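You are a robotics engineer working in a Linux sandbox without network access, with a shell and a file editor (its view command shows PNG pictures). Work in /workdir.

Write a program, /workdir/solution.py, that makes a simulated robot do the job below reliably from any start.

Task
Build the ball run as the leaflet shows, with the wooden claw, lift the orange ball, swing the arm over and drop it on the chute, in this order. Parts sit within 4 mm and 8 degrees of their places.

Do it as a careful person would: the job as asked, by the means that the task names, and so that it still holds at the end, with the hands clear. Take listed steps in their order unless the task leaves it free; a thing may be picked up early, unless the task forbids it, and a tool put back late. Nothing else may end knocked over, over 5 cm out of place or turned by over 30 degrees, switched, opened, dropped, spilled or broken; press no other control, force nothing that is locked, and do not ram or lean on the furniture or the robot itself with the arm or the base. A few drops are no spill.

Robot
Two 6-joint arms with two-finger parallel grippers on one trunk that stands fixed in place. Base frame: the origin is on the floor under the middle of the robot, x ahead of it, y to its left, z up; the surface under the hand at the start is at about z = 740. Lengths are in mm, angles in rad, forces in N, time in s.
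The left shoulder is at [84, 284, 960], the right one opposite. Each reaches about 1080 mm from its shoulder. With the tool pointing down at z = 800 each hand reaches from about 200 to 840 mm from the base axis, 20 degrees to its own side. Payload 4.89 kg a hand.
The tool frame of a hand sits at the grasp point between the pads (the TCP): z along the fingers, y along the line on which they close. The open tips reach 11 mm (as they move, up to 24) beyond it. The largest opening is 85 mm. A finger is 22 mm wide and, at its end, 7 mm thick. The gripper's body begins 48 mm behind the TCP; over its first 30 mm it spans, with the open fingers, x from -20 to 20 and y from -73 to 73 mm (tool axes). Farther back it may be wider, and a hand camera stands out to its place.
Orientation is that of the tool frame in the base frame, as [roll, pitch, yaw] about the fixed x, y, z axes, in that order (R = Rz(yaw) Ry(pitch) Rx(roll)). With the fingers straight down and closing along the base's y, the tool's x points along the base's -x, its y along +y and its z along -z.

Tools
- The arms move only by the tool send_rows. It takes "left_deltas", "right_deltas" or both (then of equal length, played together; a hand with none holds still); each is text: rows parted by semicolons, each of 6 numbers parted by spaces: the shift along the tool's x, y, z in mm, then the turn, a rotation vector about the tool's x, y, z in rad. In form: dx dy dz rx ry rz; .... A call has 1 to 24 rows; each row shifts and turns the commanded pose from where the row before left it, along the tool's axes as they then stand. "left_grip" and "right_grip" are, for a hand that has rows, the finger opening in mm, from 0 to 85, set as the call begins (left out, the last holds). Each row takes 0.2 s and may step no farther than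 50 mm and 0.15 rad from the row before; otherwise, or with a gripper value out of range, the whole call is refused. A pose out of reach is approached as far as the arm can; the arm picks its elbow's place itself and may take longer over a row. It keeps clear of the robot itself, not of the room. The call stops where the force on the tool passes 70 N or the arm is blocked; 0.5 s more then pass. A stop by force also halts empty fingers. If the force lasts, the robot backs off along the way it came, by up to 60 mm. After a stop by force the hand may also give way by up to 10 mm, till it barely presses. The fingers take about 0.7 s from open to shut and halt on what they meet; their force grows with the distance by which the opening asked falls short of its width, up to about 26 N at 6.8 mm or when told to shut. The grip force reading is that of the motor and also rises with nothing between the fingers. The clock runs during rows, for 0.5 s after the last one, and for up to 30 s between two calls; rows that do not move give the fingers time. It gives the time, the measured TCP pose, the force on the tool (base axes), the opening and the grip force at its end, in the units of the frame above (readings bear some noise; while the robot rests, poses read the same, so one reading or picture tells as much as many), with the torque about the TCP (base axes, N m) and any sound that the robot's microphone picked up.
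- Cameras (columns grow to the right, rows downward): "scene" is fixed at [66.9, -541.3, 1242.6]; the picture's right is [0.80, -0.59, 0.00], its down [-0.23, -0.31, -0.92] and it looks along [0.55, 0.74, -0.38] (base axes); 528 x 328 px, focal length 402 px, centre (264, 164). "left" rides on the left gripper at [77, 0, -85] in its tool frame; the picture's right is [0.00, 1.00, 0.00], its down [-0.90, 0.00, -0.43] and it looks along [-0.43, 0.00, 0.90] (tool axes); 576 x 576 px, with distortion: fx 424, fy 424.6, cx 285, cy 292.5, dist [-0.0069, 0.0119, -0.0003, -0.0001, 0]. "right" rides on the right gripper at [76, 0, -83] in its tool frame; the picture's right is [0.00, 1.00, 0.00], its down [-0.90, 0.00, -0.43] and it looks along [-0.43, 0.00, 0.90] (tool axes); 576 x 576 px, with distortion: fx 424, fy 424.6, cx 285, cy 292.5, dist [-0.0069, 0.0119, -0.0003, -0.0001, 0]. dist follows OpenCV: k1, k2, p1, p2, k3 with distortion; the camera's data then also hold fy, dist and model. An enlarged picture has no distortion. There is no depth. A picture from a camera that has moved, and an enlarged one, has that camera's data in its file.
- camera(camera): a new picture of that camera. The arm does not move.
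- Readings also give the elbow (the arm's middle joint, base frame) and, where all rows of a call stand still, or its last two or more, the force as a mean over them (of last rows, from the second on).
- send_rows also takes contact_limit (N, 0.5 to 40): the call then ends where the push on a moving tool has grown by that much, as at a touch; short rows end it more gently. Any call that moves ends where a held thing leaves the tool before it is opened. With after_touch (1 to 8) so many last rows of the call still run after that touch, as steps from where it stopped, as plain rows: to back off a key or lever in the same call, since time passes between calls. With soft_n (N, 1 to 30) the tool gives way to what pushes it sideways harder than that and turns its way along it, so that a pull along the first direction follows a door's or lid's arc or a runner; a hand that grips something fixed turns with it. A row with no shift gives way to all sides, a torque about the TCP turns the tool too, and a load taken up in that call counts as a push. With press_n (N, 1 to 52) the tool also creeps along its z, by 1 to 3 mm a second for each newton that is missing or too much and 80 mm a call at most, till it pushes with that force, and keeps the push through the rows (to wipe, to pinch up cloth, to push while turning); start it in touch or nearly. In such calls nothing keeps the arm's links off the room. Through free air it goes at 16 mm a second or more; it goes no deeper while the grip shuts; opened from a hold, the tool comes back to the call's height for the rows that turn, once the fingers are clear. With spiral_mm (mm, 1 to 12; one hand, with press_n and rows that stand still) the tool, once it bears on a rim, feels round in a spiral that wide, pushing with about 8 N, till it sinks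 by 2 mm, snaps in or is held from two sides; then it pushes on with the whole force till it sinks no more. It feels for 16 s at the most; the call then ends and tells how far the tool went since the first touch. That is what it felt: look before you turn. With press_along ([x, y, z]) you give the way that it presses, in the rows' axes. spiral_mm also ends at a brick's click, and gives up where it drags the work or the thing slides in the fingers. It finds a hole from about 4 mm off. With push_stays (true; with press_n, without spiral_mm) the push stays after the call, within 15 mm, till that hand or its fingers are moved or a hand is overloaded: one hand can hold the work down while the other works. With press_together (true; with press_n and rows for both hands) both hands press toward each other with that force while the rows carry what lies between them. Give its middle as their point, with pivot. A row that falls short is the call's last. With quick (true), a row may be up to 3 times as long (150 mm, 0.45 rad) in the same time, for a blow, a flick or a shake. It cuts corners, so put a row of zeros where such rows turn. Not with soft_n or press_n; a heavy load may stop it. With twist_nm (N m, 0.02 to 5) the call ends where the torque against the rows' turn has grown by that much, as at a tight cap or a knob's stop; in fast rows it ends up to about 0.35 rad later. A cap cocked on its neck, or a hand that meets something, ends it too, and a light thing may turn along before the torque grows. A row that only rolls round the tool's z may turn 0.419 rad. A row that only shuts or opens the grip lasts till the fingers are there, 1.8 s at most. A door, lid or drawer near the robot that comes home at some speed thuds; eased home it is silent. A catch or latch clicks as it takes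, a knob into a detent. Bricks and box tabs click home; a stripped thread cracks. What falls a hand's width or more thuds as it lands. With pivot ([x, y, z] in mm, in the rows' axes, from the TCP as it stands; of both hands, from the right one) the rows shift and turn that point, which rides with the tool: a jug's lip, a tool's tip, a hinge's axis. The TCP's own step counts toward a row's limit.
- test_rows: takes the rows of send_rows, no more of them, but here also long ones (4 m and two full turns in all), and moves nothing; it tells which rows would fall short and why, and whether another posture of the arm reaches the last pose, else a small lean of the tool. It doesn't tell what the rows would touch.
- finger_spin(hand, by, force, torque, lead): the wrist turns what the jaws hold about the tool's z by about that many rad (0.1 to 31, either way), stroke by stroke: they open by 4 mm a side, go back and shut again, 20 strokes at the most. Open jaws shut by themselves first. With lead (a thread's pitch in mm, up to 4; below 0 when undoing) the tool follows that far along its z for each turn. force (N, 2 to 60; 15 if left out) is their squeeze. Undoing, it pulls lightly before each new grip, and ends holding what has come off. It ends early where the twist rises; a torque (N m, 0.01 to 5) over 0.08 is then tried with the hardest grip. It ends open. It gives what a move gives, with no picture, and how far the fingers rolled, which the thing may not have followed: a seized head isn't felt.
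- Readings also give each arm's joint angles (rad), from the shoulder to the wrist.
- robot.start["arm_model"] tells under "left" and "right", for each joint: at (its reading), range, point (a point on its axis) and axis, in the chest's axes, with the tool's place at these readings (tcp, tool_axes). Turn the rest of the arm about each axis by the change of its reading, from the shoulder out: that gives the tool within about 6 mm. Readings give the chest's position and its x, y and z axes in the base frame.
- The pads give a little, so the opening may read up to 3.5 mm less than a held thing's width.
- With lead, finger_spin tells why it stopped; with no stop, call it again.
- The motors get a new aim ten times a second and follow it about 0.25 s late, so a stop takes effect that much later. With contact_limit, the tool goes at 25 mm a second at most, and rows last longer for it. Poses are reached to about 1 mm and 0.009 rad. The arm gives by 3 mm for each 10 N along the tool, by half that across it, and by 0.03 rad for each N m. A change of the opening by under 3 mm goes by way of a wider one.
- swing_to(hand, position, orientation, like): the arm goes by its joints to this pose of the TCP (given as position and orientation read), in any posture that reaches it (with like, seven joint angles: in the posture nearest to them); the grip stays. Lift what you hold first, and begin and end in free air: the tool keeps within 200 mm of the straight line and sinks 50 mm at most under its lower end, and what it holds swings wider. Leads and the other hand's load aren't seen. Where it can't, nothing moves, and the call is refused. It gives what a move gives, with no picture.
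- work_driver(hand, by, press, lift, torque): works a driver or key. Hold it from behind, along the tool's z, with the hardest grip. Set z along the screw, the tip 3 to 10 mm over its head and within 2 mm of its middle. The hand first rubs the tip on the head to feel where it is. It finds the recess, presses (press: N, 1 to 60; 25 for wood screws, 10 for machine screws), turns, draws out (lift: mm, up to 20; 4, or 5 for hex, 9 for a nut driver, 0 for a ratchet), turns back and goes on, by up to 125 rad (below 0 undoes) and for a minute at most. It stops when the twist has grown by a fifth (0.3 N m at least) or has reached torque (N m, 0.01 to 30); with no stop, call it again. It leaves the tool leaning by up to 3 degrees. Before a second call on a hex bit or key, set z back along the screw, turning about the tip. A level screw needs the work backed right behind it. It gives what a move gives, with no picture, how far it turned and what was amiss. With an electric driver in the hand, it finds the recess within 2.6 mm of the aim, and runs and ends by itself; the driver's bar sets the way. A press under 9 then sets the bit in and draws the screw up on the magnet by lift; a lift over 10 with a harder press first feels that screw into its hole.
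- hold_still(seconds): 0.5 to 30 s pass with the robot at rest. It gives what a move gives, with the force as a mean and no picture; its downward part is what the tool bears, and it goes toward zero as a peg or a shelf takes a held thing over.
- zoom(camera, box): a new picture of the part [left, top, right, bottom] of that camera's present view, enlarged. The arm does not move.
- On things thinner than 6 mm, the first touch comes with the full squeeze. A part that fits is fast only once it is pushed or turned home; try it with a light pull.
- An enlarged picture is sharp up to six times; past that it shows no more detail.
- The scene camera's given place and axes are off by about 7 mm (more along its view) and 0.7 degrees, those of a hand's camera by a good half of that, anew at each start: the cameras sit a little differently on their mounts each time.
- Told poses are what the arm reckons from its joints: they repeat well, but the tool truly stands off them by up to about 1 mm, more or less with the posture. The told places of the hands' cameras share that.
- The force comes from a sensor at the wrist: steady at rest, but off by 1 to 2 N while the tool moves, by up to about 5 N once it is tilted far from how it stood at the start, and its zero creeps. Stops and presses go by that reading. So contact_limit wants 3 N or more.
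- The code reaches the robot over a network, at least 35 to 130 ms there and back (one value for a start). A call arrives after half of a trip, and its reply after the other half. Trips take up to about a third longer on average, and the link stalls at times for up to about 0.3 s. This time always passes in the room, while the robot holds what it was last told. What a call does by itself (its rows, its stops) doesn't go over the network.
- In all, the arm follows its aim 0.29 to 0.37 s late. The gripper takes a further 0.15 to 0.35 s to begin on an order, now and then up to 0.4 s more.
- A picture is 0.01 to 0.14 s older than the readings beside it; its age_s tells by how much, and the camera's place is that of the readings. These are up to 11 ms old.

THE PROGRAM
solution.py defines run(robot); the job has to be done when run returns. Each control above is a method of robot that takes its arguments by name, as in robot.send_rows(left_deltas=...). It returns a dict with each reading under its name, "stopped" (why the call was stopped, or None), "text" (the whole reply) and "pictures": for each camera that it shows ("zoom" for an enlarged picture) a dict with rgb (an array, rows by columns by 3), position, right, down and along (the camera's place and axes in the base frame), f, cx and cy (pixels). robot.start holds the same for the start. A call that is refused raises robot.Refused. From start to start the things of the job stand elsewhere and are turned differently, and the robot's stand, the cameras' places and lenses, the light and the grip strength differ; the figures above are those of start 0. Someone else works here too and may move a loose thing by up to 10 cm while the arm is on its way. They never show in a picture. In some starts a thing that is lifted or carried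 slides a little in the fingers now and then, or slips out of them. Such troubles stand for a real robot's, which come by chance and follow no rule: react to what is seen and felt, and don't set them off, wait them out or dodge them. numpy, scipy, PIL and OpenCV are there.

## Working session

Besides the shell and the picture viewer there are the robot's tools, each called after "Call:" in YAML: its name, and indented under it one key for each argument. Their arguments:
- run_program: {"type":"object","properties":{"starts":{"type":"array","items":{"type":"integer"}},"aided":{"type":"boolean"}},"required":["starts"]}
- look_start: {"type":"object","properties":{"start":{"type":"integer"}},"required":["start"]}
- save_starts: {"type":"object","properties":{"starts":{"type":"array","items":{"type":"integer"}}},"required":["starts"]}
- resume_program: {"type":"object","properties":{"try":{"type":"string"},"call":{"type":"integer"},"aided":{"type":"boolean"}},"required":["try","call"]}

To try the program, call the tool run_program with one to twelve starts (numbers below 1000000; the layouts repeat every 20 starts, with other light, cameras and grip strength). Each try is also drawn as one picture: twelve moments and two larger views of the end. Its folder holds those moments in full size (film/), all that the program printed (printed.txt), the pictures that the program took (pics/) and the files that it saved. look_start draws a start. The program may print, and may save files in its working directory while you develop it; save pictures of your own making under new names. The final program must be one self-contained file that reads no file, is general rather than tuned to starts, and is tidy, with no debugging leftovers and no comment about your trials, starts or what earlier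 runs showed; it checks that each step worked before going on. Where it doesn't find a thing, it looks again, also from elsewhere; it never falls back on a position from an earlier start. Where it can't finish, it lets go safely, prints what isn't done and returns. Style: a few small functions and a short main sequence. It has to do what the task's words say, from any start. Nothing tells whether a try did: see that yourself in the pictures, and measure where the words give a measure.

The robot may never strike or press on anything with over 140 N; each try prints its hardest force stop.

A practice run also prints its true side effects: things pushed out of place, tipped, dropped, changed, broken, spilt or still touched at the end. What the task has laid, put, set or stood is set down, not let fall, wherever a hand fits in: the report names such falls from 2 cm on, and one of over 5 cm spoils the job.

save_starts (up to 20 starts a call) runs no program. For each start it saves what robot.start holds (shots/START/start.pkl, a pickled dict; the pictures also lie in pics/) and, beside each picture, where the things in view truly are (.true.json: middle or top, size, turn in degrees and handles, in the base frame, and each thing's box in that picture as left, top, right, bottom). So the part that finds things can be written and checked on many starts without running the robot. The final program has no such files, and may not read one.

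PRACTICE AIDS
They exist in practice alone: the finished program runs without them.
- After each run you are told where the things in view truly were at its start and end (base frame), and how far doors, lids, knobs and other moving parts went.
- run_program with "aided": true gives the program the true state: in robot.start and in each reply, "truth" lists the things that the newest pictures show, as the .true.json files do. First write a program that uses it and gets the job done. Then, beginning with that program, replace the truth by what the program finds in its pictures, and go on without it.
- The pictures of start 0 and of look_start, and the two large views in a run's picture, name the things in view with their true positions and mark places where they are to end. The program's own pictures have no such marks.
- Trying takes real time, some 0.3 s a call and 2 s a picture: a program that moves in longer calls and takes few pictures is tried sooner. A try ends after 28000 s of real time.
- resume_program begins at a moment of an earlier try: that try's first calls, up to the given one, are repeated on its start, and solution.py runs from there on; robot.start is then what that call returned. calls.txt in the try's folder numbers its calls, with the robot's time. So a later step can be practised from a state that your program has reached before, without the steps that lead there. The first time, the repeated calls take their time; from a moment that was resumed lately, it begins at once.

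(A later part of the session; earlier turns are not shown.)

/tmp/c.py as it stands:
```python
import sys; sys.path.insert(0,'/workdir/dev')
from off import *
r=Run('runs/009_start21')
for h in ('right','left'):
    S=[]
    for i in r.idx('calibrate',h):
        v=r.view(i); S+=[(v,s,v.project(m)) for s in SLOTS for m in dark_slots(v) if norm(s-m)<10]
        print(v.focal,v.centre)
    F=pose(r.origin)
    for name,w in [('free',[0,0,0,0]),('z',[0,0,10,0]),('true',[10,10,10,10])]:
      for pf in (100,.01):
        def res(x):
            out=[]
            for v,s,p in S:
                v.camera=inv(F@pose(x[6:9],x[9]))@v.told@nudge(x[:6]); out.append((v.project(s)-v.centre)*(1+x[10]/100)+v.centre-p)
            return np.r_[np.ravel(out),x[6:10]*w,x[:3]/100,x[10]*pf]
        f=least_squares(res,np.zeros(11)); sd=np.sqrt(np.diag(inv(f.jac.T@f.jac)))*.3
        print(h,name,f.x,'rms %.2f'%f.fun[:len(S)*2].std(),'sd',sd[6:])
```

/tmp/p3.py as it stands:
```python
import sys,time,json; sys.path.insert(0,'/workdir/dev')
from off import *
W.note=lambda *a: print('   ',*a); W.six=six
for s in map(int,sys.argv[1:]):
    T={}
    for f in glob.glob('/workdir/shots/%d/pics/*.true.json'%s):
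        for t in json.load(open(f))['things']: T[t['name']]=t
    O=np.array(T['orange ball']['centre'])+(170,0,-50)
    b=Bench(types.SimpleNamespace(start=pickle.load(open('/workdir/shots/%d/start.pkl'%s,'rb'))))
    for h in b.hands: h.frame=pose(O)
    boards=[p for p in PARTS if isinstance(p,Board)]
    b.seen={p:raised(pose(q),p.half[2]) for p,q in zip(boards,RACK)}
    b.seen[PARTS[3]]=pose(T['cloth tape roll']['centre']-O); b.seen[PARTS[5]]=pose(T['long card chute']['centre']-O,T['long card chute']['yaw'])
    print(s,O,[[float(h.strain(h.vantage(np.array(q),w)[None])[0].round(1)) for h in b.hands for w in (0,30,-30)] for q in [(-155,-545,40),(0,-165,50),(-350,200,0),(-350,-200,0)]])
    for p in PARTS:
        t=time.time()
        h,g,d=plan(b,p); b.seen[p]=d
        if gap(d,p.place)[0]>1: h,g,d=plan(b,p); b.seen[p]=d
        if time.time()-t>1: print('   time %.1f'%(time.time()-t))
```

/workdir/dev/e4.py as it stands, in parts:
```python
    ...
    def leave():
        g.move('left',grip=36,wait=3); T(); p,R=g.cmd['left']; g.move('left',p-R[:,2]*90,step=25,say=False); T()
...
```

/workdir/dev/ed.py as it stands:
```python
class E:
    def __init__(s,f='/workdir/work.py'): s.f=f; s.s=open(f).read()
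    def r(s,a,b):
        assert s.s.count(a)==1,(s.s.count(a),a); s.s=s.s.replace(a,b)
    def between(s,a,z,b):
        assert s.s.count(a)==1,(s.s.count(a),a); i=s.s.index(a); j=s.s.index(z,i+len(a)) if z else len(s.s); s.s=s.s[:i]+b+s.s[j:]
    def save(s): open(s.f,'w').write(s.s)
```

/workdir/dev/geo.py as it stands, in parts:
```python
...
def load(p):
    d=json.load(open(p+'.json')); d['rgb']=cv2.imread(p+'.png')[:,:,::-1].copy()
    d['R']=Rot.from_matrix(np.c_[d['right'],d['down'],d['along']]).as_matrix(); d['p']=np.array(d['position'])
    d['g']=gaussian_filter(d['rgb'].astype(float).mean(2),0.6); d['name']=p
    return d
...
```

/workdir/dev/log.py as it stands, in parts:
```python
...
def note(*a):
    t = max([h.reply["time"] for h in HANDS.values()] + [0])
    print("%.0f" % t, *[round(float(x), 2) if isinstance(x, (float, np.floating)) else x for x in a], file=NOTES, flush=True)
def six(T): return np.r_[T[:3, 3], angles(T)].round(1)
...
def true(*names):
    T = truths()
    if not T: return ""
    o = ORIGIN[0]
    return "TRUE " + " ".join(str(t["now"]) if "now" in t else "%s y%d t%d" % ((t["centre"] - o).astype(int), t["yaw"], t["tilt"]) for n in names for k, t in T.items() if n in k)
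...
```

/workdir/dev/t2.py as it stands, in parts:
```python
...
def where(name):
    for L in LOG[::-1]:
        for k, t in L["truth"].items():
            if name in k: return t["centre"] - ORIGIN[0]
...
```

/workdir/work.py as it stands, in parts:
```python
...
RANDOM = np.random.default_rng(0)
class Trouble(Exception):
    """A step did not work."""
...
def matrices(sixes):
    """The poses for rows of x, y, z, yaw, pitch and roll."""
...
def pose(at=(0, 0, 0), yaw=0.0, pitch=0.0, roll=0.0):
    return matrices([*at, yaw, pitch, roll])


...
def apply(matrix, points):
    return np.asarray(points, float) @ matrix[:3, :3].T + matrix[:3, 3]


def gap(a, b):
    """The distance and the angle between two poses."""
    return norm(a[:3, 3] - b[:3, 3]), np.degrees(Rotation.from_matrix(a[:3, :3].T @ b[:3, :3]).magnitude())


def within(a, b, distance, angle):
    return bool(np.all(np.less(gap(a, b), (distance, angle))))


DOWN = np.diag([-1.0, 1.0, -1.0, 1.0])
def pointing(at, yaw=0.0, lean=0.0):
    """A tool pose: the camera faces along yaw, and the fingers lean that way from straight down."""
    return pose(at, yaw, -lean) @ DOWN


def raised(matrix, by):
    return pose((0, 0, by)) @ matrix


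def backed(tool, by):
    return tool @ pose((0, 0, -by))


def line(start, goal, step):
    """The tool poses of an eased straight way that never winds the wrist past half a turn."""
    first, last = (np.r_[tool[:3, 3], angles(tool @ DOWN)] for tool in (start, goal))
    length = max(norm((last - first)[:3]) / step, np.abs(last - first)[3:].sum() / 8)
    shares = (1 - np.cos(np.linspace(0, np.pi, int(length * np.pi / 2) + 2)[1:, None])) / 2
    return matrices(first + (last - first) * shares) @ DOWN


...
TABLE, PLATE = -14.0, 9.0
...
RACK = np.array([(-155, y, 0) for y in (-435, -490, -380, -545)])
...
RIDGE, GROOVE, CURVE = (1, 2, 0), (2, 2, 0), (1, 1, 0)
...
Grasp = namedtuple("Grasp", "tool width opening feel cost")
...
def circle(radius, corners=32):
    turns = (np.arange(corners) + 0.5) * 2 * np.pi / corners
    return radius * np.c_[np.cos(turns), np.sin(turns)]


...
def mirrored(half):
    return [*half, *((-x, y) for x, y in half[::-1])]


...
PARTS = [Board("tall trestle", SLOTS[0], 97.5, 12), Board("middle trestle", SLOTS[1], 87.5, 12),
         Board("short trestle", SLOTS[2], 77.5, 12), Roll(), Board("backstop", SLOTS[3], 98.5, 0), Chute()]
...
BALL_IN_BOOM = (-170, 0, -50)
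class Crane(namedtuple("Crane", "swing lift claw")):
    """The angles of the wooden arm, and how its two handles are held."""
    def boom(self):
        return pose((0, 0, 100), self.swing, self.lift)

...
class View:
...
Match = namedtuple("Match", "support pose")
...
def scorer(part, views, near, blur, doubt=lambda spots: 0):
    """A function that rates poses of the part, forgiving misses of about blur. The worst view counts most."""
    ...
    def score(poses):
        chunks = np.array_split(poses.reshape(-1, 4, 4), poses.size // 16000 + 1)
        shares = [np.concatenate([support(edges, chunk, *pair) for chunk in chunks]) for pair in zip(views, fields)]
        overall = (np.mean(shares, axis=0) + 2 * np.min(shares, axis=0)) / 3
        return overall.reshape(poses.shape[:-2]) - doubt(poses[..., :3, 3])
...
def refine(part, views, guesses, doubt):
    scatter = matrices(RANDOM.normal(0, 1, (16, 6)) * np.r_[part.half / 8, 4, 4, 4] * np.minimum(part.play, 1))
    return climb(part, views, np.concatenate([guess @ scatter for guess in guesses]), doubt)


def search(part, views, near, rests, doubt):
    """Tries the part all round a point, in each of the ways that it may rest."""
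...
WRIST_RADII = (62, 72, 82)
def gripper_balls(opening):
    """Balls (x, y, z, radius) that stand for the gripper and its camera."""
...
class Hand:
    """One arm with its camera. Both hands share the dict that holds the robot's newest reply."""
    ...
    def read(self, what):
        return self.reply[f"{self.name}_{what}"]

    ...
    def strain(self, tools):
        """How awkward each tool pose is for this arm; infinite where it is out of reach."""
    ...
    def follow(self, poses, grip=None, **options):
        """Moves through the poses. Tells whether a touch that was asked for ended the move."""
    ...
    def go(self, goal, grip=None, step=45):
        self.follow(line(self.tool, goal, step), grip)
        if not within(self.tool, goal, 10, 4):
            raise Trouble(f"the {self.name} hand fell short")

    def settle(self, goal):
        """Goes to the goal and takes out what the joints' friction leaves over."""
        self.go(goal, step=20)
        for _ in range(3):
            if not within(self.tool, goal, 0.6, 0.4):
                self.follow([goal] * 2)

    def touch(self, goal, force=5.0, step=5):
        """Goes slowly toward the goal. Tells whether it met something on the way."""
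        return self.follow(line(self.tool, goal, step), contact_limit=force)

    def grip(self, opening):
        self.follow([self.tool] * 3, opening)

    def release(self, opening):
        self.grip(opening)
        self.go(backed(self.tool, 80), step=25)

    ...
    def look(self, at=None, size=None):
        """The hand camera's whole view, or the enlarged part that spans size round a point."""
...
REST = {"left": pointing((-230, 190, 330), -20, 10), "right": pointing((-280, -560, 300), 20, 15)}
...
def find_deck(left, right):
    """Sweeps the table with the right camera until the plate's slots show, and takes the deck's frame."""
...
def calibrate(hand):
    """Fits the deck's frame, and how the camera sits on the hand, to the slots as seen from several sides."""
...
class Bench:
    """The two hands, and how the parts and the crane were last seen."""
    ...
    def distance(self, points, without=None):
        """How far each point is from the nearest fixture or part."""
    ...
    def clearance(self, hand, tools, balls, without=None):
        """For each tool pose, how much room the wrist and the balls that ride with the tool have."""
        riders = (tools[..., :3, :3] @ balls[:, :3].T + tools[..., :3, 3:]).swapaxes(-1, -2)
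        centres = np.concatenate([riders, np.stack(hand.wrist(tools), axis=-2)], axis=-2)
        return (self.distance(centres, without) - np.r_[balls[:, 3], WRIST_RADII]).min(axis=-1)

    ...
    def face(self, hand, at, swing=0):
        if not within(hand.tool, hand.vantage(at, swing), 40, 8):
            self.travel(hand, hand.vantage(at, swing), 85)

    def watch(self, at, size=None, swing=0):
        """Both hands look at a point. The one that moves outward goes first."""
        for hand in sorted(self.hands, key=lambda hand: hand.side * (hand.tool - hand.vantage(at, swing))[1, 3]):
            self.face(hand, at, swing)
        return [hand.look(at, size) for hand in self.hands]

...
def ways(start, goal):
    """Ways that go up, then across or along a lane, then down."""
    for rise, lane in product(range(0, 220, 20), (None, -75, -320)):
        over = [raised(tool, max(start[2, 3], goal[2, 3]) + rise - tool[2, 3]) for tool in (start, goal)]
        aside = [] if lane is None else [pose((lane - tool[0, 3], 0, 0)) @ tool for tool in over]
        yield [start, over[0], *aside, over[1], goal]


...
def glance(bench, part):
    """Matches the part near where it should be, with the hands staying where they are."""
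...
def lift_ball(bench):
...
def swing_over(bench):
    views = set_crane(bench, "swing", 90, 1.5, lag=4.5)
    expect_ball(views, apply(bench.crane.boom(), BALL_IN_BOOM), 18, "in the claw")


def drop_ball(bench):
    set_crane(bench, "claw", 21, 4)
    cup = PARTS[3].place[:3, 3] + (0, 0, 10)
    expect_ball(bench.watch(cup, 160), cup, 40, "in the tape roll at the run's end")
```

View /tmp/a.png

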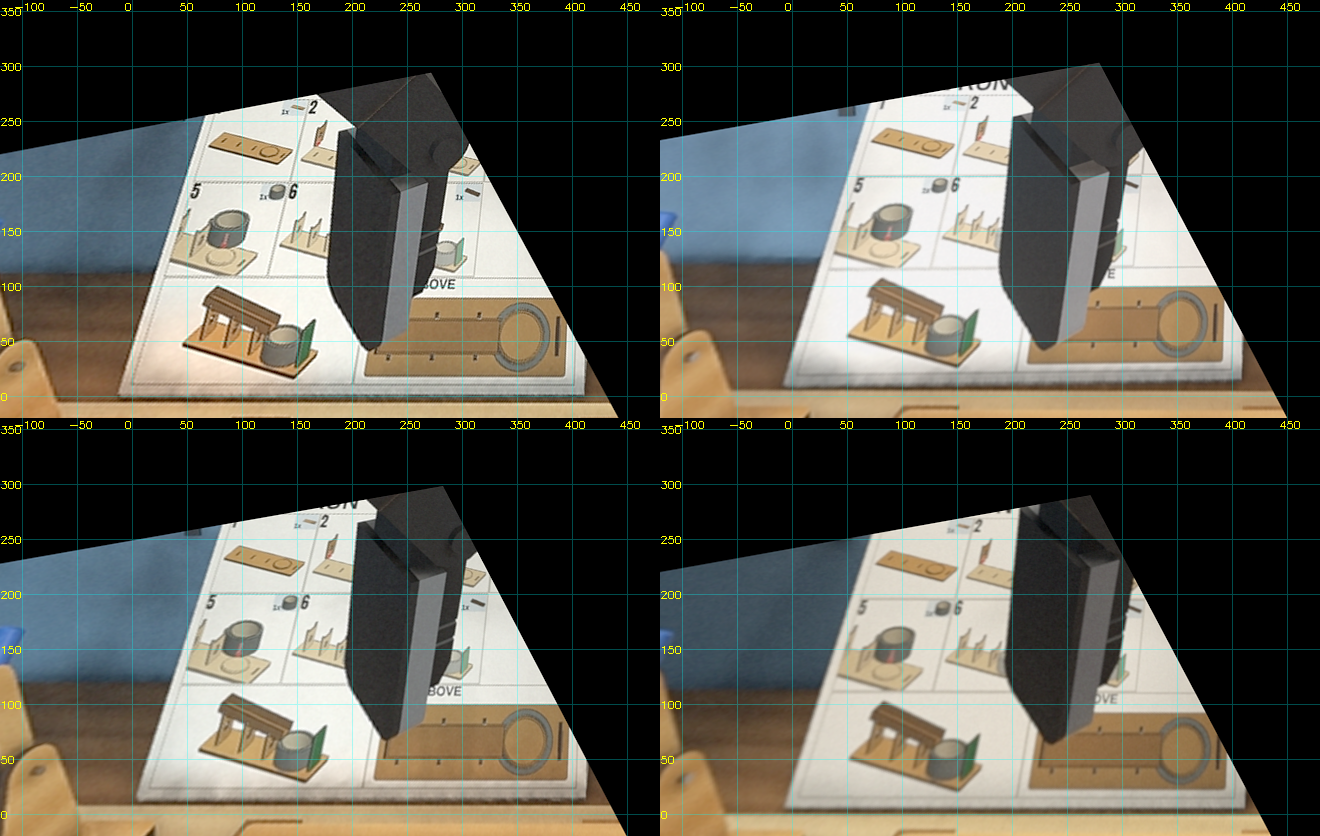

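```bash
cd /workdir && cat > /tmp/e.py <<'E'
import sys; sys.path.insert(0,'/workdir/dev')
from ed import E
e=E()
e.r('''((-55, 55), (-55, 55), (-20, 18)), ((-30, 30), (-25, 25), (0, 125)),  # foot and post of the crane
    ((-190, -150), (-20, 20), (0, 70)), ((105, 300), (-430, 70), (-20, 270)),  # ball on its tee, leaflet
''','''((-55, 55), (-55, 55), (-20, 12)), ((-33, 33), (-33, 33), (0, 22)), ((-30, 30), (-25, 25), (0, 125)),  # crane
    ((-190, -150), (-20, 20), (0, 70)),  # the ball on its tee
    *(((x, 330), (-425, 25), (-20, z)) for x, z in ((103, 65), (143, 145), (188, 270))),  # leaflet
''')
e.r("*(((-200, -110), (y - 3, y + 3), (-20, 6))","*(((-192, -118), (y - 3, y + 3), (-20, 6))")
e.r('''RIDGE, GROOVE''','''TEE = np.array([-170, 0, 50])
RIDGE, GROOVE''')
e.between('class Part:','PARTS = [','''class Part:
    """A thing with its frame in its middle, and the place where it belongs."""

    symmetries = [pose()]  # the turns that leave it the same
    lookalikes = [pose()]  # the turns that a rough match confuses
    stances = [pose()]  # how it may be set down for a new grasp
    rounding = 0

    def __init__(self, name, place, edges):
        self.name, self.place, self.edges = name, place, RANDOM.permutation(np.concatenate(edges))
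        self.points = self.edges[:, 0]
        self.half = np.abs(self.points).max(axis=0)
        self.span = 2 * norm(self.half) + 50
        spread = (self.points ** 2).mean(axis=0)
        self.play = np.r_[1, 1, 1, np.degrees((spread.sum() - spread[::-1]) ** -0.5)]  # what moves its edges by 1 mm

    def grounded(self, turn):
        """The pose in which, so turned, it stands on the level zero."""
        return raised(turn, -(self.points @ turn[2, :3]).min())

    def plain(self, at):
        return at

    def seated(self, at):
        return any(within(at, place, 3.3, 6) for place in self.place @ self.symmetries)


class Board(Part):
    """A trestle or the backstop: a 6 mm board with a tab at its foot."""

    symmetries = [pose(), pose(yaw=180)]
    lookalikes = [pose(), pose(roll=180)]
    stances = [pose(), pose(roll=90)]
    rests = [*(pose((0, 0, z), roll=90) for z in (0, 12, -14)),
             *(pose(roll=tilt) @ pose(pitch=spin) for spin, tilt in product((0, 90, 180, 270), (0, 30, 52, 72)))]
    depth = 8.5

    def __init__(self, name, slot, height, notch):
        self.top = height / 2 - notch
        self.width = 64 if notch else 56
        side = [(30, 8.5), (33.8, height), (28.8, height), (25.8, height - 3), (25.8, height - notch)] if notch else \\
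            [(26, 8.5), (28, 10.5), (28, height - 2), (26, height)]
        edges = [prism(mirrored([(13, 0), (15, 2), (15, 8.5), *side]), 6, pose((0, 0, -height / 2), roll=90))]
        if notch:
            edges.append(prism(circle(13, 8)[::-1], 6, pose((0, 0, -1.8), roll=90)))
        super().__init__(name, pose(slot + (0, 0, height / 2 - self.depth)), edges)

    def grasps(self):
        """By its faces, from any of its four sides; or by its edges, at the body or at the tab."""
        end = self.half[2]
        sides = {0: self.top, 90: self.width / 2, 180: end, 270: self.width / 2}
        for spin, lean in product(sides, (22, 8, 36, 50, -10, -30, -50)):
            tool = pose(pitch=spin) @ pointing((-3, 0, sides[spin] - 3), 0, lean)
            yield Grasp(tool, 6, 20, 0, abs(lean - 22) / 20 + bool(spin))
        spots = [*((z, self.width) for z in (end - 14, 12, 0, -12, 20 - end)), (-end - 5, 30)]
        for (z, width), tilt, side, spare in product(spots, (-40, -20, 0, 20, 32, 45), (-1, 1), (14, 8)):
            reach = tip_length(width) * np.cos(np.radians(tilt)) + 11 * np.sin(np.radians(abs(tilt)))
            tool = pointing((0, 2.3 - reach, z + tilt / 10), 90 * side, (90 - tilt) * side)
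            if width == self.width or tilt <= 0:
                yield Grasp(tool, width, width + spare, 8, 5 + abs(tilt) / 12 + abs(z) / 15 - spare / 6)


class Roll(Part):
    symmetries = [pose(yaw=yaw) for yaw in range(0, 360, 20)]
    rests = [pose(), pose((0, 0, -14)), pose(roll=25), pose(roll=90), pose(roll=55), pose((0, 0, -14), roll=90)]
    rounding = 48
    depth = 5

    def __init__(self):
        tape, core = (prism(outline, 48, pose(), smooth=True) for outline in (circle(48.1), circle(39.6)[::-1]))
        super().__init__("tape roll", pose((0, -375, PLATE + 24)), [tape, core[core[:, 0, 2] == 24]])
        self.play[3] = 0

    def plain(self, at):
        """The same pose, told without a turn about its axis and with that axis pointing up."""
        x, y, z = at[:3, 2] * np.copysign(1, at[2, 2])
        return pose(at[:3, 3], 0, *np.degrees([np.arctan2(x, z), -np.arctan2(y, np.hypot(x, z))]))

    def grasps(self):
        """By its wall."""
        for side, lean in product((-1, 1), (0, 15, 40, -40)):
            tool = pointing((-lean / 6, side * (43 - abs(lean) / 30), 18), 0, lean)
            yield Grasp(tool, 11 + abs(lean) / 20, 32, 0, abs(lean) / 5)


class Chute(Part):
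    """Its x points to the open end."""

    lookalikes = [pose(), pose(yaw=180)]
    stances = [pose(), pose(pitch=-90)]
    rests = [pose(), pose((0, 0, -12), pitch=14), pose((0, 0, -12), pitch=-14), pose((0, 0, -14)),
             *(pose(pitch=pitch, roll=roll) for pitch, roll in product((0, 14, -14, 28, -28), (0, 90, 180, 270)))]
    depth = 12

    def __init__(self):
        channel = prism(mirrored([(25, -25), (25, 0), (22, 0), (22, -22)]), 200, pose((0, 0, 16.5), 90, 0, 90))
        end_wall = prism(mirrored([(25, -25), (25, 0)]), 3, pose((-98.5, 0, 16.5), 90, 0, 90))
        place = pose((0, -245, 99.8), -90, 8.13) @ pose((0, 0, -16.5))
        super().__init__("chute", place, [channel[channel[:, 0, 0] > -97], end_wall])

    def grasps(self):
        """By a wall; on its side, by its floor; upside down, across both walls."""
        for x, yaw, lean in product((22, 32, -45, 84), (0, 180), (0, -12, 12, -25, 25, -42, 42)):
            cost = abs(x - 22) / 25 + (lean / 22) ** 2
            for side in (-1, 1):
                yield Grasp(pointing((x, 23.5 * side, 22.5), yaw, lean), 3, 20, 0, cost)
                yield Grasp(pose(roll=90 * side) @ pointing((x, -7 * side, 26), yaw, lean), 3, 20, 0, cost + 2)
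            yield Grasp(pose(roll=180) @ pointing((x, 0, 11), yaw, lean), 50, 66, 0, cost + 4)


''')
e.r('''# The tool's pose on the part''','''# The tool's pose on the part''')
e.r('''def prism(outline''','''def tip_length(opening):
    """How far the fingertips reach beyond the tool's point."""
    return np.sqrt(57 ** 2 - (opening / 2 - 5.5) ** 2) - 32.5


def prism(outline''')
e.r('''    pad = opening / 2
    tip = np.sqrt(57 ** 2 - (pad - 5.5) ** 2) - 32.5
''','''    pad, tip = opening / 2, tip_length(opening)
''')
e.r('''forgiving misses of about blur. The worst view counts most."""''','''forgiving misses of about blur. Two views have to agree."""''')
e.r('''        overall = (np.mean(shares, axis=0) + 2 * np.min(shares, axis=0)) / 3
        return overall.reshape''','''        second, best = np.sort(shares, axis=0)[-2:][[0, -1]]
        return ((5 * second + best) / 6).reshape''')
e.between('def search(','    score, found','''def search(part, views, near, reach, rests, doubt):
    """Tries the part all round a point, in each of the ways that it may rest."""
    steps = np.arange(-reach, reach + 1, 9)
    spots = matrices([(near[0] + x, near[1] + y, 3, 0, 0, 0) for x, y in product(steps, steps) if near[0] + x < 120])
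''')
e.r("spots @ pose((0, 0, 3 - (part.points @ rest[2, :3]).min()), yaw) @ rest","spots @ pose(yaw=yaw) @ part.grounded(rest)")
e.r("    return Match(float(score(poses[0])), poses[0])","    return Match(float(score(poses[0])), part.plain(poses[0]))")
e.between('    def clearance(','    def face(','''    def clearance(self, hand, tools, balls, without=None):
        """For each tool pose, how much room the wrist and the balls that ride with the tool have."""
        riders = balls[..., :3] @ tools[..., :3, :3].swapaxes(-1, -2) + tools[..., None, :3, 3]
        wrist = np.stack(hand.wrist(tools), axis=-2)
        return np.minimum((self.distance(riders, without) - balls[..., 3]).min(axis=-1),
                          (self.distance(wrist, without) - WRIST_RADII).min(axis=-1))

    def route(self, hand, start, goal, opening, load=None):
        """The stops of the easiest clear way. A load is kept away from the ball, so as not to knock it off."""
        balls = gripper_balls(opening)
        if load:
            balls = np.r_[balls, np.insert(apply(inv(start) @ self.seen[load], load.points[:150]), 3, 5, axis=1)]
        ends = np.array([start, goal])
        tight = self.clearance(hand, ends, balls, load) - 3
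        options = [(way, np.concatenate([line(*leg, 15) for leg in zip(way, way[1:])])) for way in ways(start, goal)]
        for way, poses in sorted(options, key=lambda option: effort(option[1], load)):
            needed = (tight + 0.15 * norm(poses[:, None, :3, 3] - ends[:, :3, 3], axis=-1)).min(axis=1)
            clear = self.clearance(hand, poses, balls, load) > np.minimum(needed, 8 if load else 25)
            if clear.all() and np.isfinite(hand.strain(poses[1:])).all():
                return way[1:]
        raise Trouble(f"the {hand.name} hand has no clear way")

    def travel(self, hand, goal, grip=None, load=None):
        for stop in self.route(hand, hand.tool, goal, grip or hand.read("opening"), load):
            if not within(hand.tool, stop, 3, 1):
                hand.go(stop, grip, 30 if load else 45)

''')
e.between('def ways(','# ---------------------------------------------------------------- working','''def ways(start, goal):
    """The straight way, and ways that may step aside, then go up, across or along a lane, and down."""
    yield [start, goal]
    for step, rise, lane in product(((0, 0), (0, -90), (0, 90), (-90, 0), (90, 0)), range(0, 220, 20), (None, -75, -330)):
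        first = pose((*step, 0)) @ start
        over = [raised(tool, max(start[2, 3], goal[2, 3]) + rise - tool[2, 3]) for tool in (first, goal)]
        aside = [] if lane is None else [pose((lane - tool[0, 3], 0, 0)) @ tool for tool in over]
        yield [start, first, over[0], *aside, over[1], goal]


def effort(poses, load):
    """The length of a way. Height counts threefold, and so does a load's way past the ball."""
    spots = poses[:, :3, 3]
    wary = np.clip(4 - norm((spots[1:] - TEE)[:, :2], axis=1) / 50, 1, 3) if load else 1
    return (norm(np.diff(spots, axis=0) * (1, 1, 3), axis=1) * wary).sum()


# ---------------------------------------------------------------- finding the parts

CLEARLY_SEEN, PARTLY_SEEN, FAINTLY_SEEN = 0.26, 0.15, 0.12
SEARCH_SPOTS = np.array([(-170, -220, 20), (-170, 110, 20), (-130, -470, 20)])
SWINGS = (0, 30, -30)


def inspect(bench, part, guess):
    """Looks closely at where the part may be, from more sides if in doubt. Notes where it is, and tells if so."""
    views = []
    for swing in SWINGS:
        views += bench.watch(guess[:3, 3], part.span, swing)
        match = refine(part, views, guess @ part.lookalikes, bench.taken)
        note("inspect", part.name, views[-2].index, match.support, six(match.pose), true(part.name))
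        if match.support > CLEARLY_SEEN:
            bench.seen[part] = match.pose
        if match.support > CLEARLY_SEEN or not (shows(part, views, guess, PARTLY_SEEN) or match.support > PARTLY_SEEN):
            break
    return part in bench.seen


def shows(part, views, at, share):
    """Tells whether any of the views shows that share of the part, just there."""
    return any(scorer(part, [view], at[:3, 3], 1.5)(at) > share for view in views)


def locate(bench, part):
    """Finds the part: where it was last seen, else round there, else anywhere, looking from several sides."""
    last = bench.seen.pop(part, None)
    if last is not None and inspect(bench, part, last):
        return
    tries = [(swing, tuple(spot), 220) for swing, spot in product(SWINGS, SEARCH_SPOTS)]
    if last is not None:
        tries = [(swing, (*last[:2, 3], 20), 126) for swing in SWINGS] + tries
    views = defaultdict(list)
    for swing, spot, reach in tries:
        views[spot] += bench.watch(np.array(spot), 3 * reach, swing)
        rests = part.rests[:4] if last is None and not swing else part.rests
        odd_rests = matrices(RANDOM.uniform(-180, 180, (1 + abs(swing) // 3, 6)) * (0, 0, 0, 0, 0.5, 1))
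        match = search(part, views[spot], spot, reach, [*rests, *odd_rests], bench.taken)
        note("search", part.name, views[spot][-2].index, np.round(spot), match.support, six(match.pose))
        if match.support > FAINTLY_SEEN and inspect(bench, part, match.pose):
            return
    raise Trouble(f"the {part.name} is not to be seen")


def survey(bench):
    """Finds the deck, tunes both cameras on it and finds the parts that lie about."""
    find_deck(*bench.hands)
    for hand, other in permutations(bench.hands[::-1]):
        other.go(REST[other.name])
        calibrate(hand)
    boards = [part for part in PARTS if isinstance(part, Board)]
    bench.seen = {part: raised(pose(spot), part.half[2]) for part, spot in zip(boards, RACK)}
    for part in PARTS[::-1]:
        if part not in boards:
            locate(bench, part)


# ---------------------------------------------------------------- planning grasps

STAGING_SPOTS = [(-310, -130, TABLE), (-310, -240, TABLE), (-320, -40, TABLE), (-380, -160, TABLE), (-150, -120, 0)]
WORKING_RANGE = {"left": (-260, 600), "right": (-900, 45)}
Move = namedtuple("Move", "hand grasp goal")


def staging_places(bench, part):
    """Poses in which the part can be set down to be taken anew: for each way to turn it, at the first free spot."""
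    for stance, yaw in product(part.stances, range(0, 360, 30)):
        places = (pose(spot, yaw) @ part.grounded(stance) for spot in STAGING_SPOTS)
        yield from islice((at for at in places if bench.distance(apply(raised(at, 20), part.points), part).min() > 18), 2)


def handling_costs(bench, hand, part, grasps, place):
    """For each grasp, what it costs to hold the part at the place, to come and to leave."""
    tools = place @ np.array([grasp.tool for grasp in grasps])
    around = np.array([tools, raised(tools, 25), *(backed(tools, by) for by in (20, 45, 70, 130))])
    crowding = (hand.side * tools[:, 1, 2] - 0.3).clip(0) * 8
    costs = hand.strain(around).max(axis=0) + crowding + (hand is bench.left)
    low, high = WORKING_RANGE[hand.name]
    possible = np.isfinite(costs) & (low < place[1, 3] < high)
    balls = np.array([gripper_balls(grasp.opening) for grasp in grasps])
    room = np.zeros(len(grasps))
    room[possible] = bench.clearance(hand, around[:, possible], balls[possible], part).min(axis=0)
    return np.where(room > 1, costs + (8 - room).clip(0) / 3, np.inf)


def plan(bench, part, failures):
    """The first move of the cheapest chain that brings the part to its place. Failures shuffle the choice."""
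    grasps = [grasp._replace(tool=turn @ grasp.tool) for turn, grasp in product(part.symmetries, part.grasps())]
    holds = list(product(bench.hands, grasps))
    fees = np.array([6 + grasp.cost for _, grasp in holds]) + RANDOM.uniform(0, 3 * failures, len(holds))
    places, costs = [], []
    for more in ([bench.seen[part], *part.place @ part.symmetries], list(staging_places(bench, part))):
        places += more
        costs += [np.concatenate([handling_costs(bench, hand, part, grasps, at) for hand in bench.hands]) for at in more]
        remaining = np.array([0 if part.seated(at) else np.inf for at in places])
        for _ in range(4):
            onward = costs + remaining[:, None]
            through = costs + fees + onward.min(axis=0)
            remaining = np.minimum(remaining, through.min(axis=1))
        if np.isfinite(remaining[0]):
            best = through[0].argmin()
            note("plan", remaining[0], holds[best][0].name, holds[best][1].opening, six(places[0] @ holds[best][1].tool @ DOWN).round(), "->", six(places[onward[:, best].argmin()] @ holds[best][1].tool @ DOWN).round())
            return Move(*holds[best], places[onward[:, best].argmin()])
    raise Trouble(f"no grasp fits the {part.name}")


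# ---------------------------------------------------------------- building

def pick(bench, hand, part, grasp):
    """Takes the part, if a last look shows it still there, and lifts it free."""
    at = bench.seen[part]
    tool = at @ grasp.tool
    hand.go(backed(tool, 45), step=30)
    if not shows(part, bench.glance(part), at, FAINTLY_SEEN):
        raise Trouble(f"the {part.name} has been moved")
    if hand.touch(backed(tool, -grasp.feel), 4):
        if not within(hand.tool, tool, 5 + grasp.feel, 5):
            raise Trouble(f"the fingers met something on their way to the {part.name}")
        hand.go(backed(hand.tool, tip_length(grasp.width) - tip_length(grasp.opening) + 0.5))
    hand.grip(0)
    note(" grip", hand.read("opening"), true(part.name))
    if not hand.holds(grasp.width):
        raise Trouble(f"the fingers missed the {part.name}")
    hold = inv(hand.tool) @ at
    hand.go(raised(hand.tool, 25), step=12)
    bench.seen[part] = hand.tool @ hold


def carry(bench, hand, part, goal):
    """Brings the held part over the goal, where the other hand then looks."""
    other, hold = bench.other(hand), inv(hand.tool) @ bench.seen[part]
    try:
        bench.face(other, max(bench.seen[part][:3, 3], goal[:3, 3], key=lambda spot: other.side * spot[1]))
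        bench.travel(hand, raised(goal @ inv(hold), part.depth + 18), load=part)
        bench.face(other, goal[:3, 3])
    finally:
        bench.seen[part] = hand.tool @ hold


def find_hold(bench, hand, part, grasp):
    """Looks how the part hangs in the fingers, in which it may have slid."""
    if not hand.holds(grasp.width):
        raise Trouble(f"the {part.name} slipped out")
    at = bench.seen[part]
    views = bench.glance(part)
    match = refine(part, views, [at], lambda spots: np.tanh(norm(spots - at[:3, 3], axis=-1) / 6) ** 2 / 25)
    note(" glance", views[0].index, match.support, six(match.pose), "was", six(at), true(part.name))
    return inv(hand.tool) @ (match.pose if match.support > PARTLY_SEEN else at)


def set_down(bench, hand, part, grasp, goal):
    """Lowers the held part until it bears. Where it has to fit in and bears too early, it feels round for the way."""
    for tries_left in (2, 1, 0):
        hold = find_hold(bench, hand, part, grasp)
        tool = goal @ inv(hold)
        hand.settle(raised(tool, part.depth + 4))
        hand.touch(raised(tool, -12), 4, 2)
        note(" touch", hand.tool[:3, 3] - tool[:3, 3], true(part.name))
        if part.seated(goal) and hand.tool[2, 3] > tool[2, 3] + 2.5:
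            hand.follow([hand.tool] * 3, press_n=6, spiral_mm=4, press_along=list(-hand.tool[2, :3]))
            note(" spiral", hand.tool[:3, 3] - tool[:3, 3], true(part.name))
        if not (part.seated(goal) and hand.tool[2, 3] > tool[2, 3] + 4 and tries_left):
            break
        hand.go(raised(hand.tool, 18), step=12)
        bench.seen[part] = hand.tool @ hold
    bench.seen[part] = goal


def shift(bench, part, move):
    """Moves the part to its place or to a staging place. After trouble, it puts back what it still holds."""
    hand, grasp, goal = move
    origin = bench.seen[part] @ grasp.tool
    bench.face(bench.other(hand), bench.seen[part][:3, 3])
    bench.travel(hand, backed(origin, 130), grasp.opening)
    try:
        pick(bench, hand, part, grasp)
        carry(bench, hand, part, goal)
        set_down(bench, hand, part, grasp, goal)
    except Trouble:
        hand.touch(hand.tool)
        if hand.holds(grasp.width):
            with suppress(Trouble):
                bench.travel(hand, raised(origin, 25), load=part)
            hand.touch(raised(hand.tool, -150), 4)
        raise
    finally:
        hand.release(grasp.opening)


def fit(bench, part):
    """Works on the part until it is seen to sit in its place."""
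    failures = 0
    for _ in range(14):
        locate(bench, part)
        at = bench.seen[part]
        if part.seated(at):
            return
        try:
            shift(bench, part, plan(bench, part, failures))
        except Trouble as trouble:
            note("TROUBLE", trouble, true(part.name))
        failures = failures + 1 if within(bench.seen[part], at, 30, 30) else 0
    raise Trouble(f"the {part.name} would not go into its place")


''')
e.r('''    def taken(self, spots):''','''    def glance(self, part):
        """Both hands look at the part from where they are."""
        return [hand.look(self.seen[part][:3, 3], part.span) for hand in self.hands]

    def other(self, hand):
        return self.right if hand is self.left else self.left

    def taken(self, spots):''')
e.r("from collections import namedtuple","from collections import defaultdict, namedtuple")
e.r("import cached_property","import cache, cached_property")
e.r("import permutations, product","import islice, permutations, product")
e.r("def gripper_balls(","@cache\ndef gripper_balls(")
e.r('''    bench.face(bench.right, middle - (0, 110, 0))
    bench.face(bench.left, middle)
''','''    bench.face(bench.left, middle)
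    bench.face(bench.right, middle - (0, 110, 0))
''')
e.r("apply(Crane(0, 0, 0).boom(), BALL_IN_BOOM), 14","TEE, 14")
# the roll's yaw must stay as it is while held
e.r("Match(float(score(poses[0])), part.plain(poses[0]))","Match(float(score(poses[0])), poses[0])")
e.r("            bench.seen[part] = match.pose\n","            bench.seen[part] = part.plain(match.pose)\n")
e.r("refine(part, views, guess @ part.lookalikes","refine(part, views, part.plain(guess) @ part.lookalikes")
e.save()
E
python3 /tmp/e.py; python3 --version; sed -i 's/plan(b,p)/plan(b,p,0)/g' /tmp/p3.py; cp /tmp/p3.py dev/p3.py; python3 dev/p3.py 0 4 11
```

```text
Python 3.13.15
0 [735. 280. 754.] [[0.5, 0.5, 0.7, 0.1, 0.1, 0.1], [0.5, 0.3, 0.7, 0.3, 0.5, 0.3], [1.3, 1.3, 1.4, 0.6, 0.6, 0.6], [0.8, 0.4, 1.1, 0.5, 0.6, 0.4]]
    plan 6.452510001376168 right 20 [-158. -435.   82.    0.  -22.    0.] -> [  -3. -165.   83.    0.  -22.    0.]
    plan 6.764195554597093 right 20 [-158. -490.   72.    0.   -8.    0.] -> [  -3. -235.   73.    0.   -8.    0.]
    plan 6.443459929039856 right 20 [-158. -380.   62.    0.  -22.    0.] -> [  -3. -305.   63.    0.  -22.    0.]
    plan 14.087779631059092 left 32 [-189.  189.   42.    0.    0.    0.] -> [-310.  -87.   28.    0.    0.    0.]
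    plan 6.084913452907883 right 32 [-295. -170.   28.   20.    0.    0.] -> [ -28. -408.   51.  -40.    0.    0.]
   time 3.4
    plan 6.442199063635027 right 20 [-158. -545.   96.    0.  -22.    0.] -> [  -3. -436.   96.    0.  -22.    0.]
    plan 6.5313484934072665 right 20 [-218. -260.   40.   18.    0.    0.] -> [ -24. -268.  103.   90.   -8.    0.]
4 [735. 180. 754.] [[0.5, 0.5, 0.7, 0.3, 0.2, 0.1], [0.4, 0.3, 0.5, 0.3, 0.5, 0.3], [0.9, 0.9, 1.0, 0.6, 0.6, 0.6], [0.6, 0.4, 0.7, 0.5, 0.7, 0.4]]
    plan 6.444923519543051 right 20 [-158. -435.   82.    0.  -22.    0.] -> [  -3. -165.   83.    0.  -22.    0.]
    plan 6.760132428572053 right 20 [-158. -490.   72.    0.   -8.    0.] -> [  -3. -235.   73.    0.   -8.    0.]
    plan 6.442199063635027 right 20 [-158. -380.   62.    0.  -22.    0.] -> [  -3. -305.   63.    0.  -22.    0.]
    plan 14.04892011380542 left 32 [-268.   77.   38.  -20.    0.    0.] -> [-325. -170.   28.  -20.    0.    0.]
    plan 6.045283133817747 right 32 [-295. -170.   28.   20.    0.    0.] -> [ -28. -408.   51.  -40.    0.    0.]
   time 3.4
    plan 6.442199063635027 right 20 [-158. -545.   96.    0.  -22.    0.] -> [  -3. -436.   96.    0.  -22.    0.]
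    plan 7.140142324192886 right 20 [-185. -159.   40.   96.    0.    0.] -> [ -24. -268.  103.   90.   -8.    0.]
11 [735. 180. 754.] [[0.5, 0.5, 0.7, 0.3, 0.2, 0.1], [0.4, 0.3, 0.5, 0.3, 0.5, 0.3], [0.9, 0.9, 1.0, 0.6, 0.6, 0.6], [0.6, 0.4, 0.7, 0.5, 0.7, 0.4]]
    plan 6.444931960456972 right 20 [-158. -435.   82.    0.  -22.    0.] -> [  -3. -165.   83.    0.  -22.    0.]
    plan 6.7601366667981875 right 20 [-158. -490.   72.    0.   -8.    0.] -> [  -3. -235.   73.    0.   -8.    0.]
    plan 6.442199063635027 right 20 [-158. -380.   62.    0.  -22.    0.] -> [  -3. -305.   63.    0.  -22.    0.]
    plan 14.051166241362012 left 32 [-142.  172.   42.   20.    0.    0.] -> [-302. -198.   28.  -10.    0.    0.]
    plan 6.044061135995529 right 32 [-302. -282.   28.   10.    0.    0.] -> [ -28. -408.   51.  -40.    0.    0.]
   time 3.6
    plan 6.442199063635027 right 20 [-158. -545.   96.    0.  -22.    0.] -> [  -3. -436.   96.    0.  -22.    0.]
    plan 7.083856243509559 right 20 [-278.  -24.   28.   93.    0.    0.] -> [ -24. -268.  103.   90.   -8.    0.]
```

```bash
cd /workdir && cat > /tmp/e.py <<'E'
import sys; sys.path.insert(0,'/workdir/dev')
from ed import E
e=E()
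e.between("        spots = [*((z, self.width)","\n\nclass Roll",'''        body = product([self.width], (end - 14, 12, 0, -12, 22 - end), (-40, -20, 0, 20, 32, 45))
        for (width, z, tilt), side, spare in product([*body, (30, -end - 5, 0)], (-1, 1), (14, 8)):
            reach = tip_length(width) * np.cos(np.radians(tilt)) + 11 * np.sin(np.radians(abs(tilt)))
            tool = pointing((0, 2.3 - reach, z), 90 * side, (90 - tilt) * side)
            yield Grasp(tool, width, width + spare, 8, 5 + abs(tilt) / 12 + abs(z) / 15 - spare / 6)
''')
e.r("(0, -12, 12, -25, 25, -42, 42)","(0, -12, 12, -25, 25, 42)")
e.save()
E
python3 /tmp/e.py; cat > dev/t5.py <<'E'
# deliberate drops, to practise the recovery
DROP = dict(left=None, todo=set(), rng=None)
_f2, _carry, _travel = Hand.follow, carry, Bench.travel
def follow2(s, poses, grip=None, **o):
    if DROP["left"] is not None and s is DROP["hand"]:
        d = np.cumsum(norm(np.diff(np.array([s.tool, *poses])[:, :3, 3], axis=0), axis=1))
        if d[-1] >= DROP["left"]:
            k = max(int(np.searchsorted(d, DROP["left"])) - 3, 0); DROP["left"] = None
            if k: _f2(s, poses[:k])
            let_fall(s, poses[k:k + 4])
        DROP["left"] -= d[-1]
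    return _f2(s, poses, grip, **o)
def let_fall(s, poses):
    _f2(s, poses, s.read("opening") + 8); _f2(s, [s.tool] * 3); note("DROPPED at", s.tool[:3, 3].round()); s.grip(0)
    raise Trouble("dropped on purpose")
def carry(bench, hand, part, goal):
    armed = part in DROP["todo"] and part.seated(goal)
    if armed:
        DROP["todo"].discard(part); DROP["hand"] = hand
        DROP["left"] = DROP["rng"].uniform(0.05, 1.4) * gap(bench.seen[part], goal)[0]
    try: _carry(bench, hand, part, goal)
    finally: DROP["left"] = None
    if armed:
        hand.go(pose((*DROP["rng"].normal(0, 4, 2), DROP["rng"].uniform(0, 25))) @ hand.tool); let_fall(hand, [hand.tool] * 3)
Hand.follow = follow2
def run(robot):
    DROP["rng"] = np.random.default_rng(int(np.asarray(robot.start["pictures"]["left"]["rgb"], int).sum()) + SEED)
    DROP["todo"] = {PARTS[i] for i in WHICH}
    try:
        bench = Bench(robot); survey(bench)
        for part in PARTS:
            try: fit(bench, part); note("FITTED", part.name, true(part.name))
            except Trouble as e: note("FAILED", e, true(part.name))
        if CRANE: lift_ball(bench); swing_over(bench); drop_ball(bench); note("DONE")
    except Trouble as e: note("GAVE UP", e); print(e)
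    finally: save()
E
echo 'SEED=0; WHICH=range(6); CRANE=True' > /tmp/c.py; cat work.py dev/log.py dev/t5.py /tmp/c.py > solution.py; python3 -m pyflakes solution.py 2>/dev/null | head; python3 -c "import solution"
```

```text
(no output)
```

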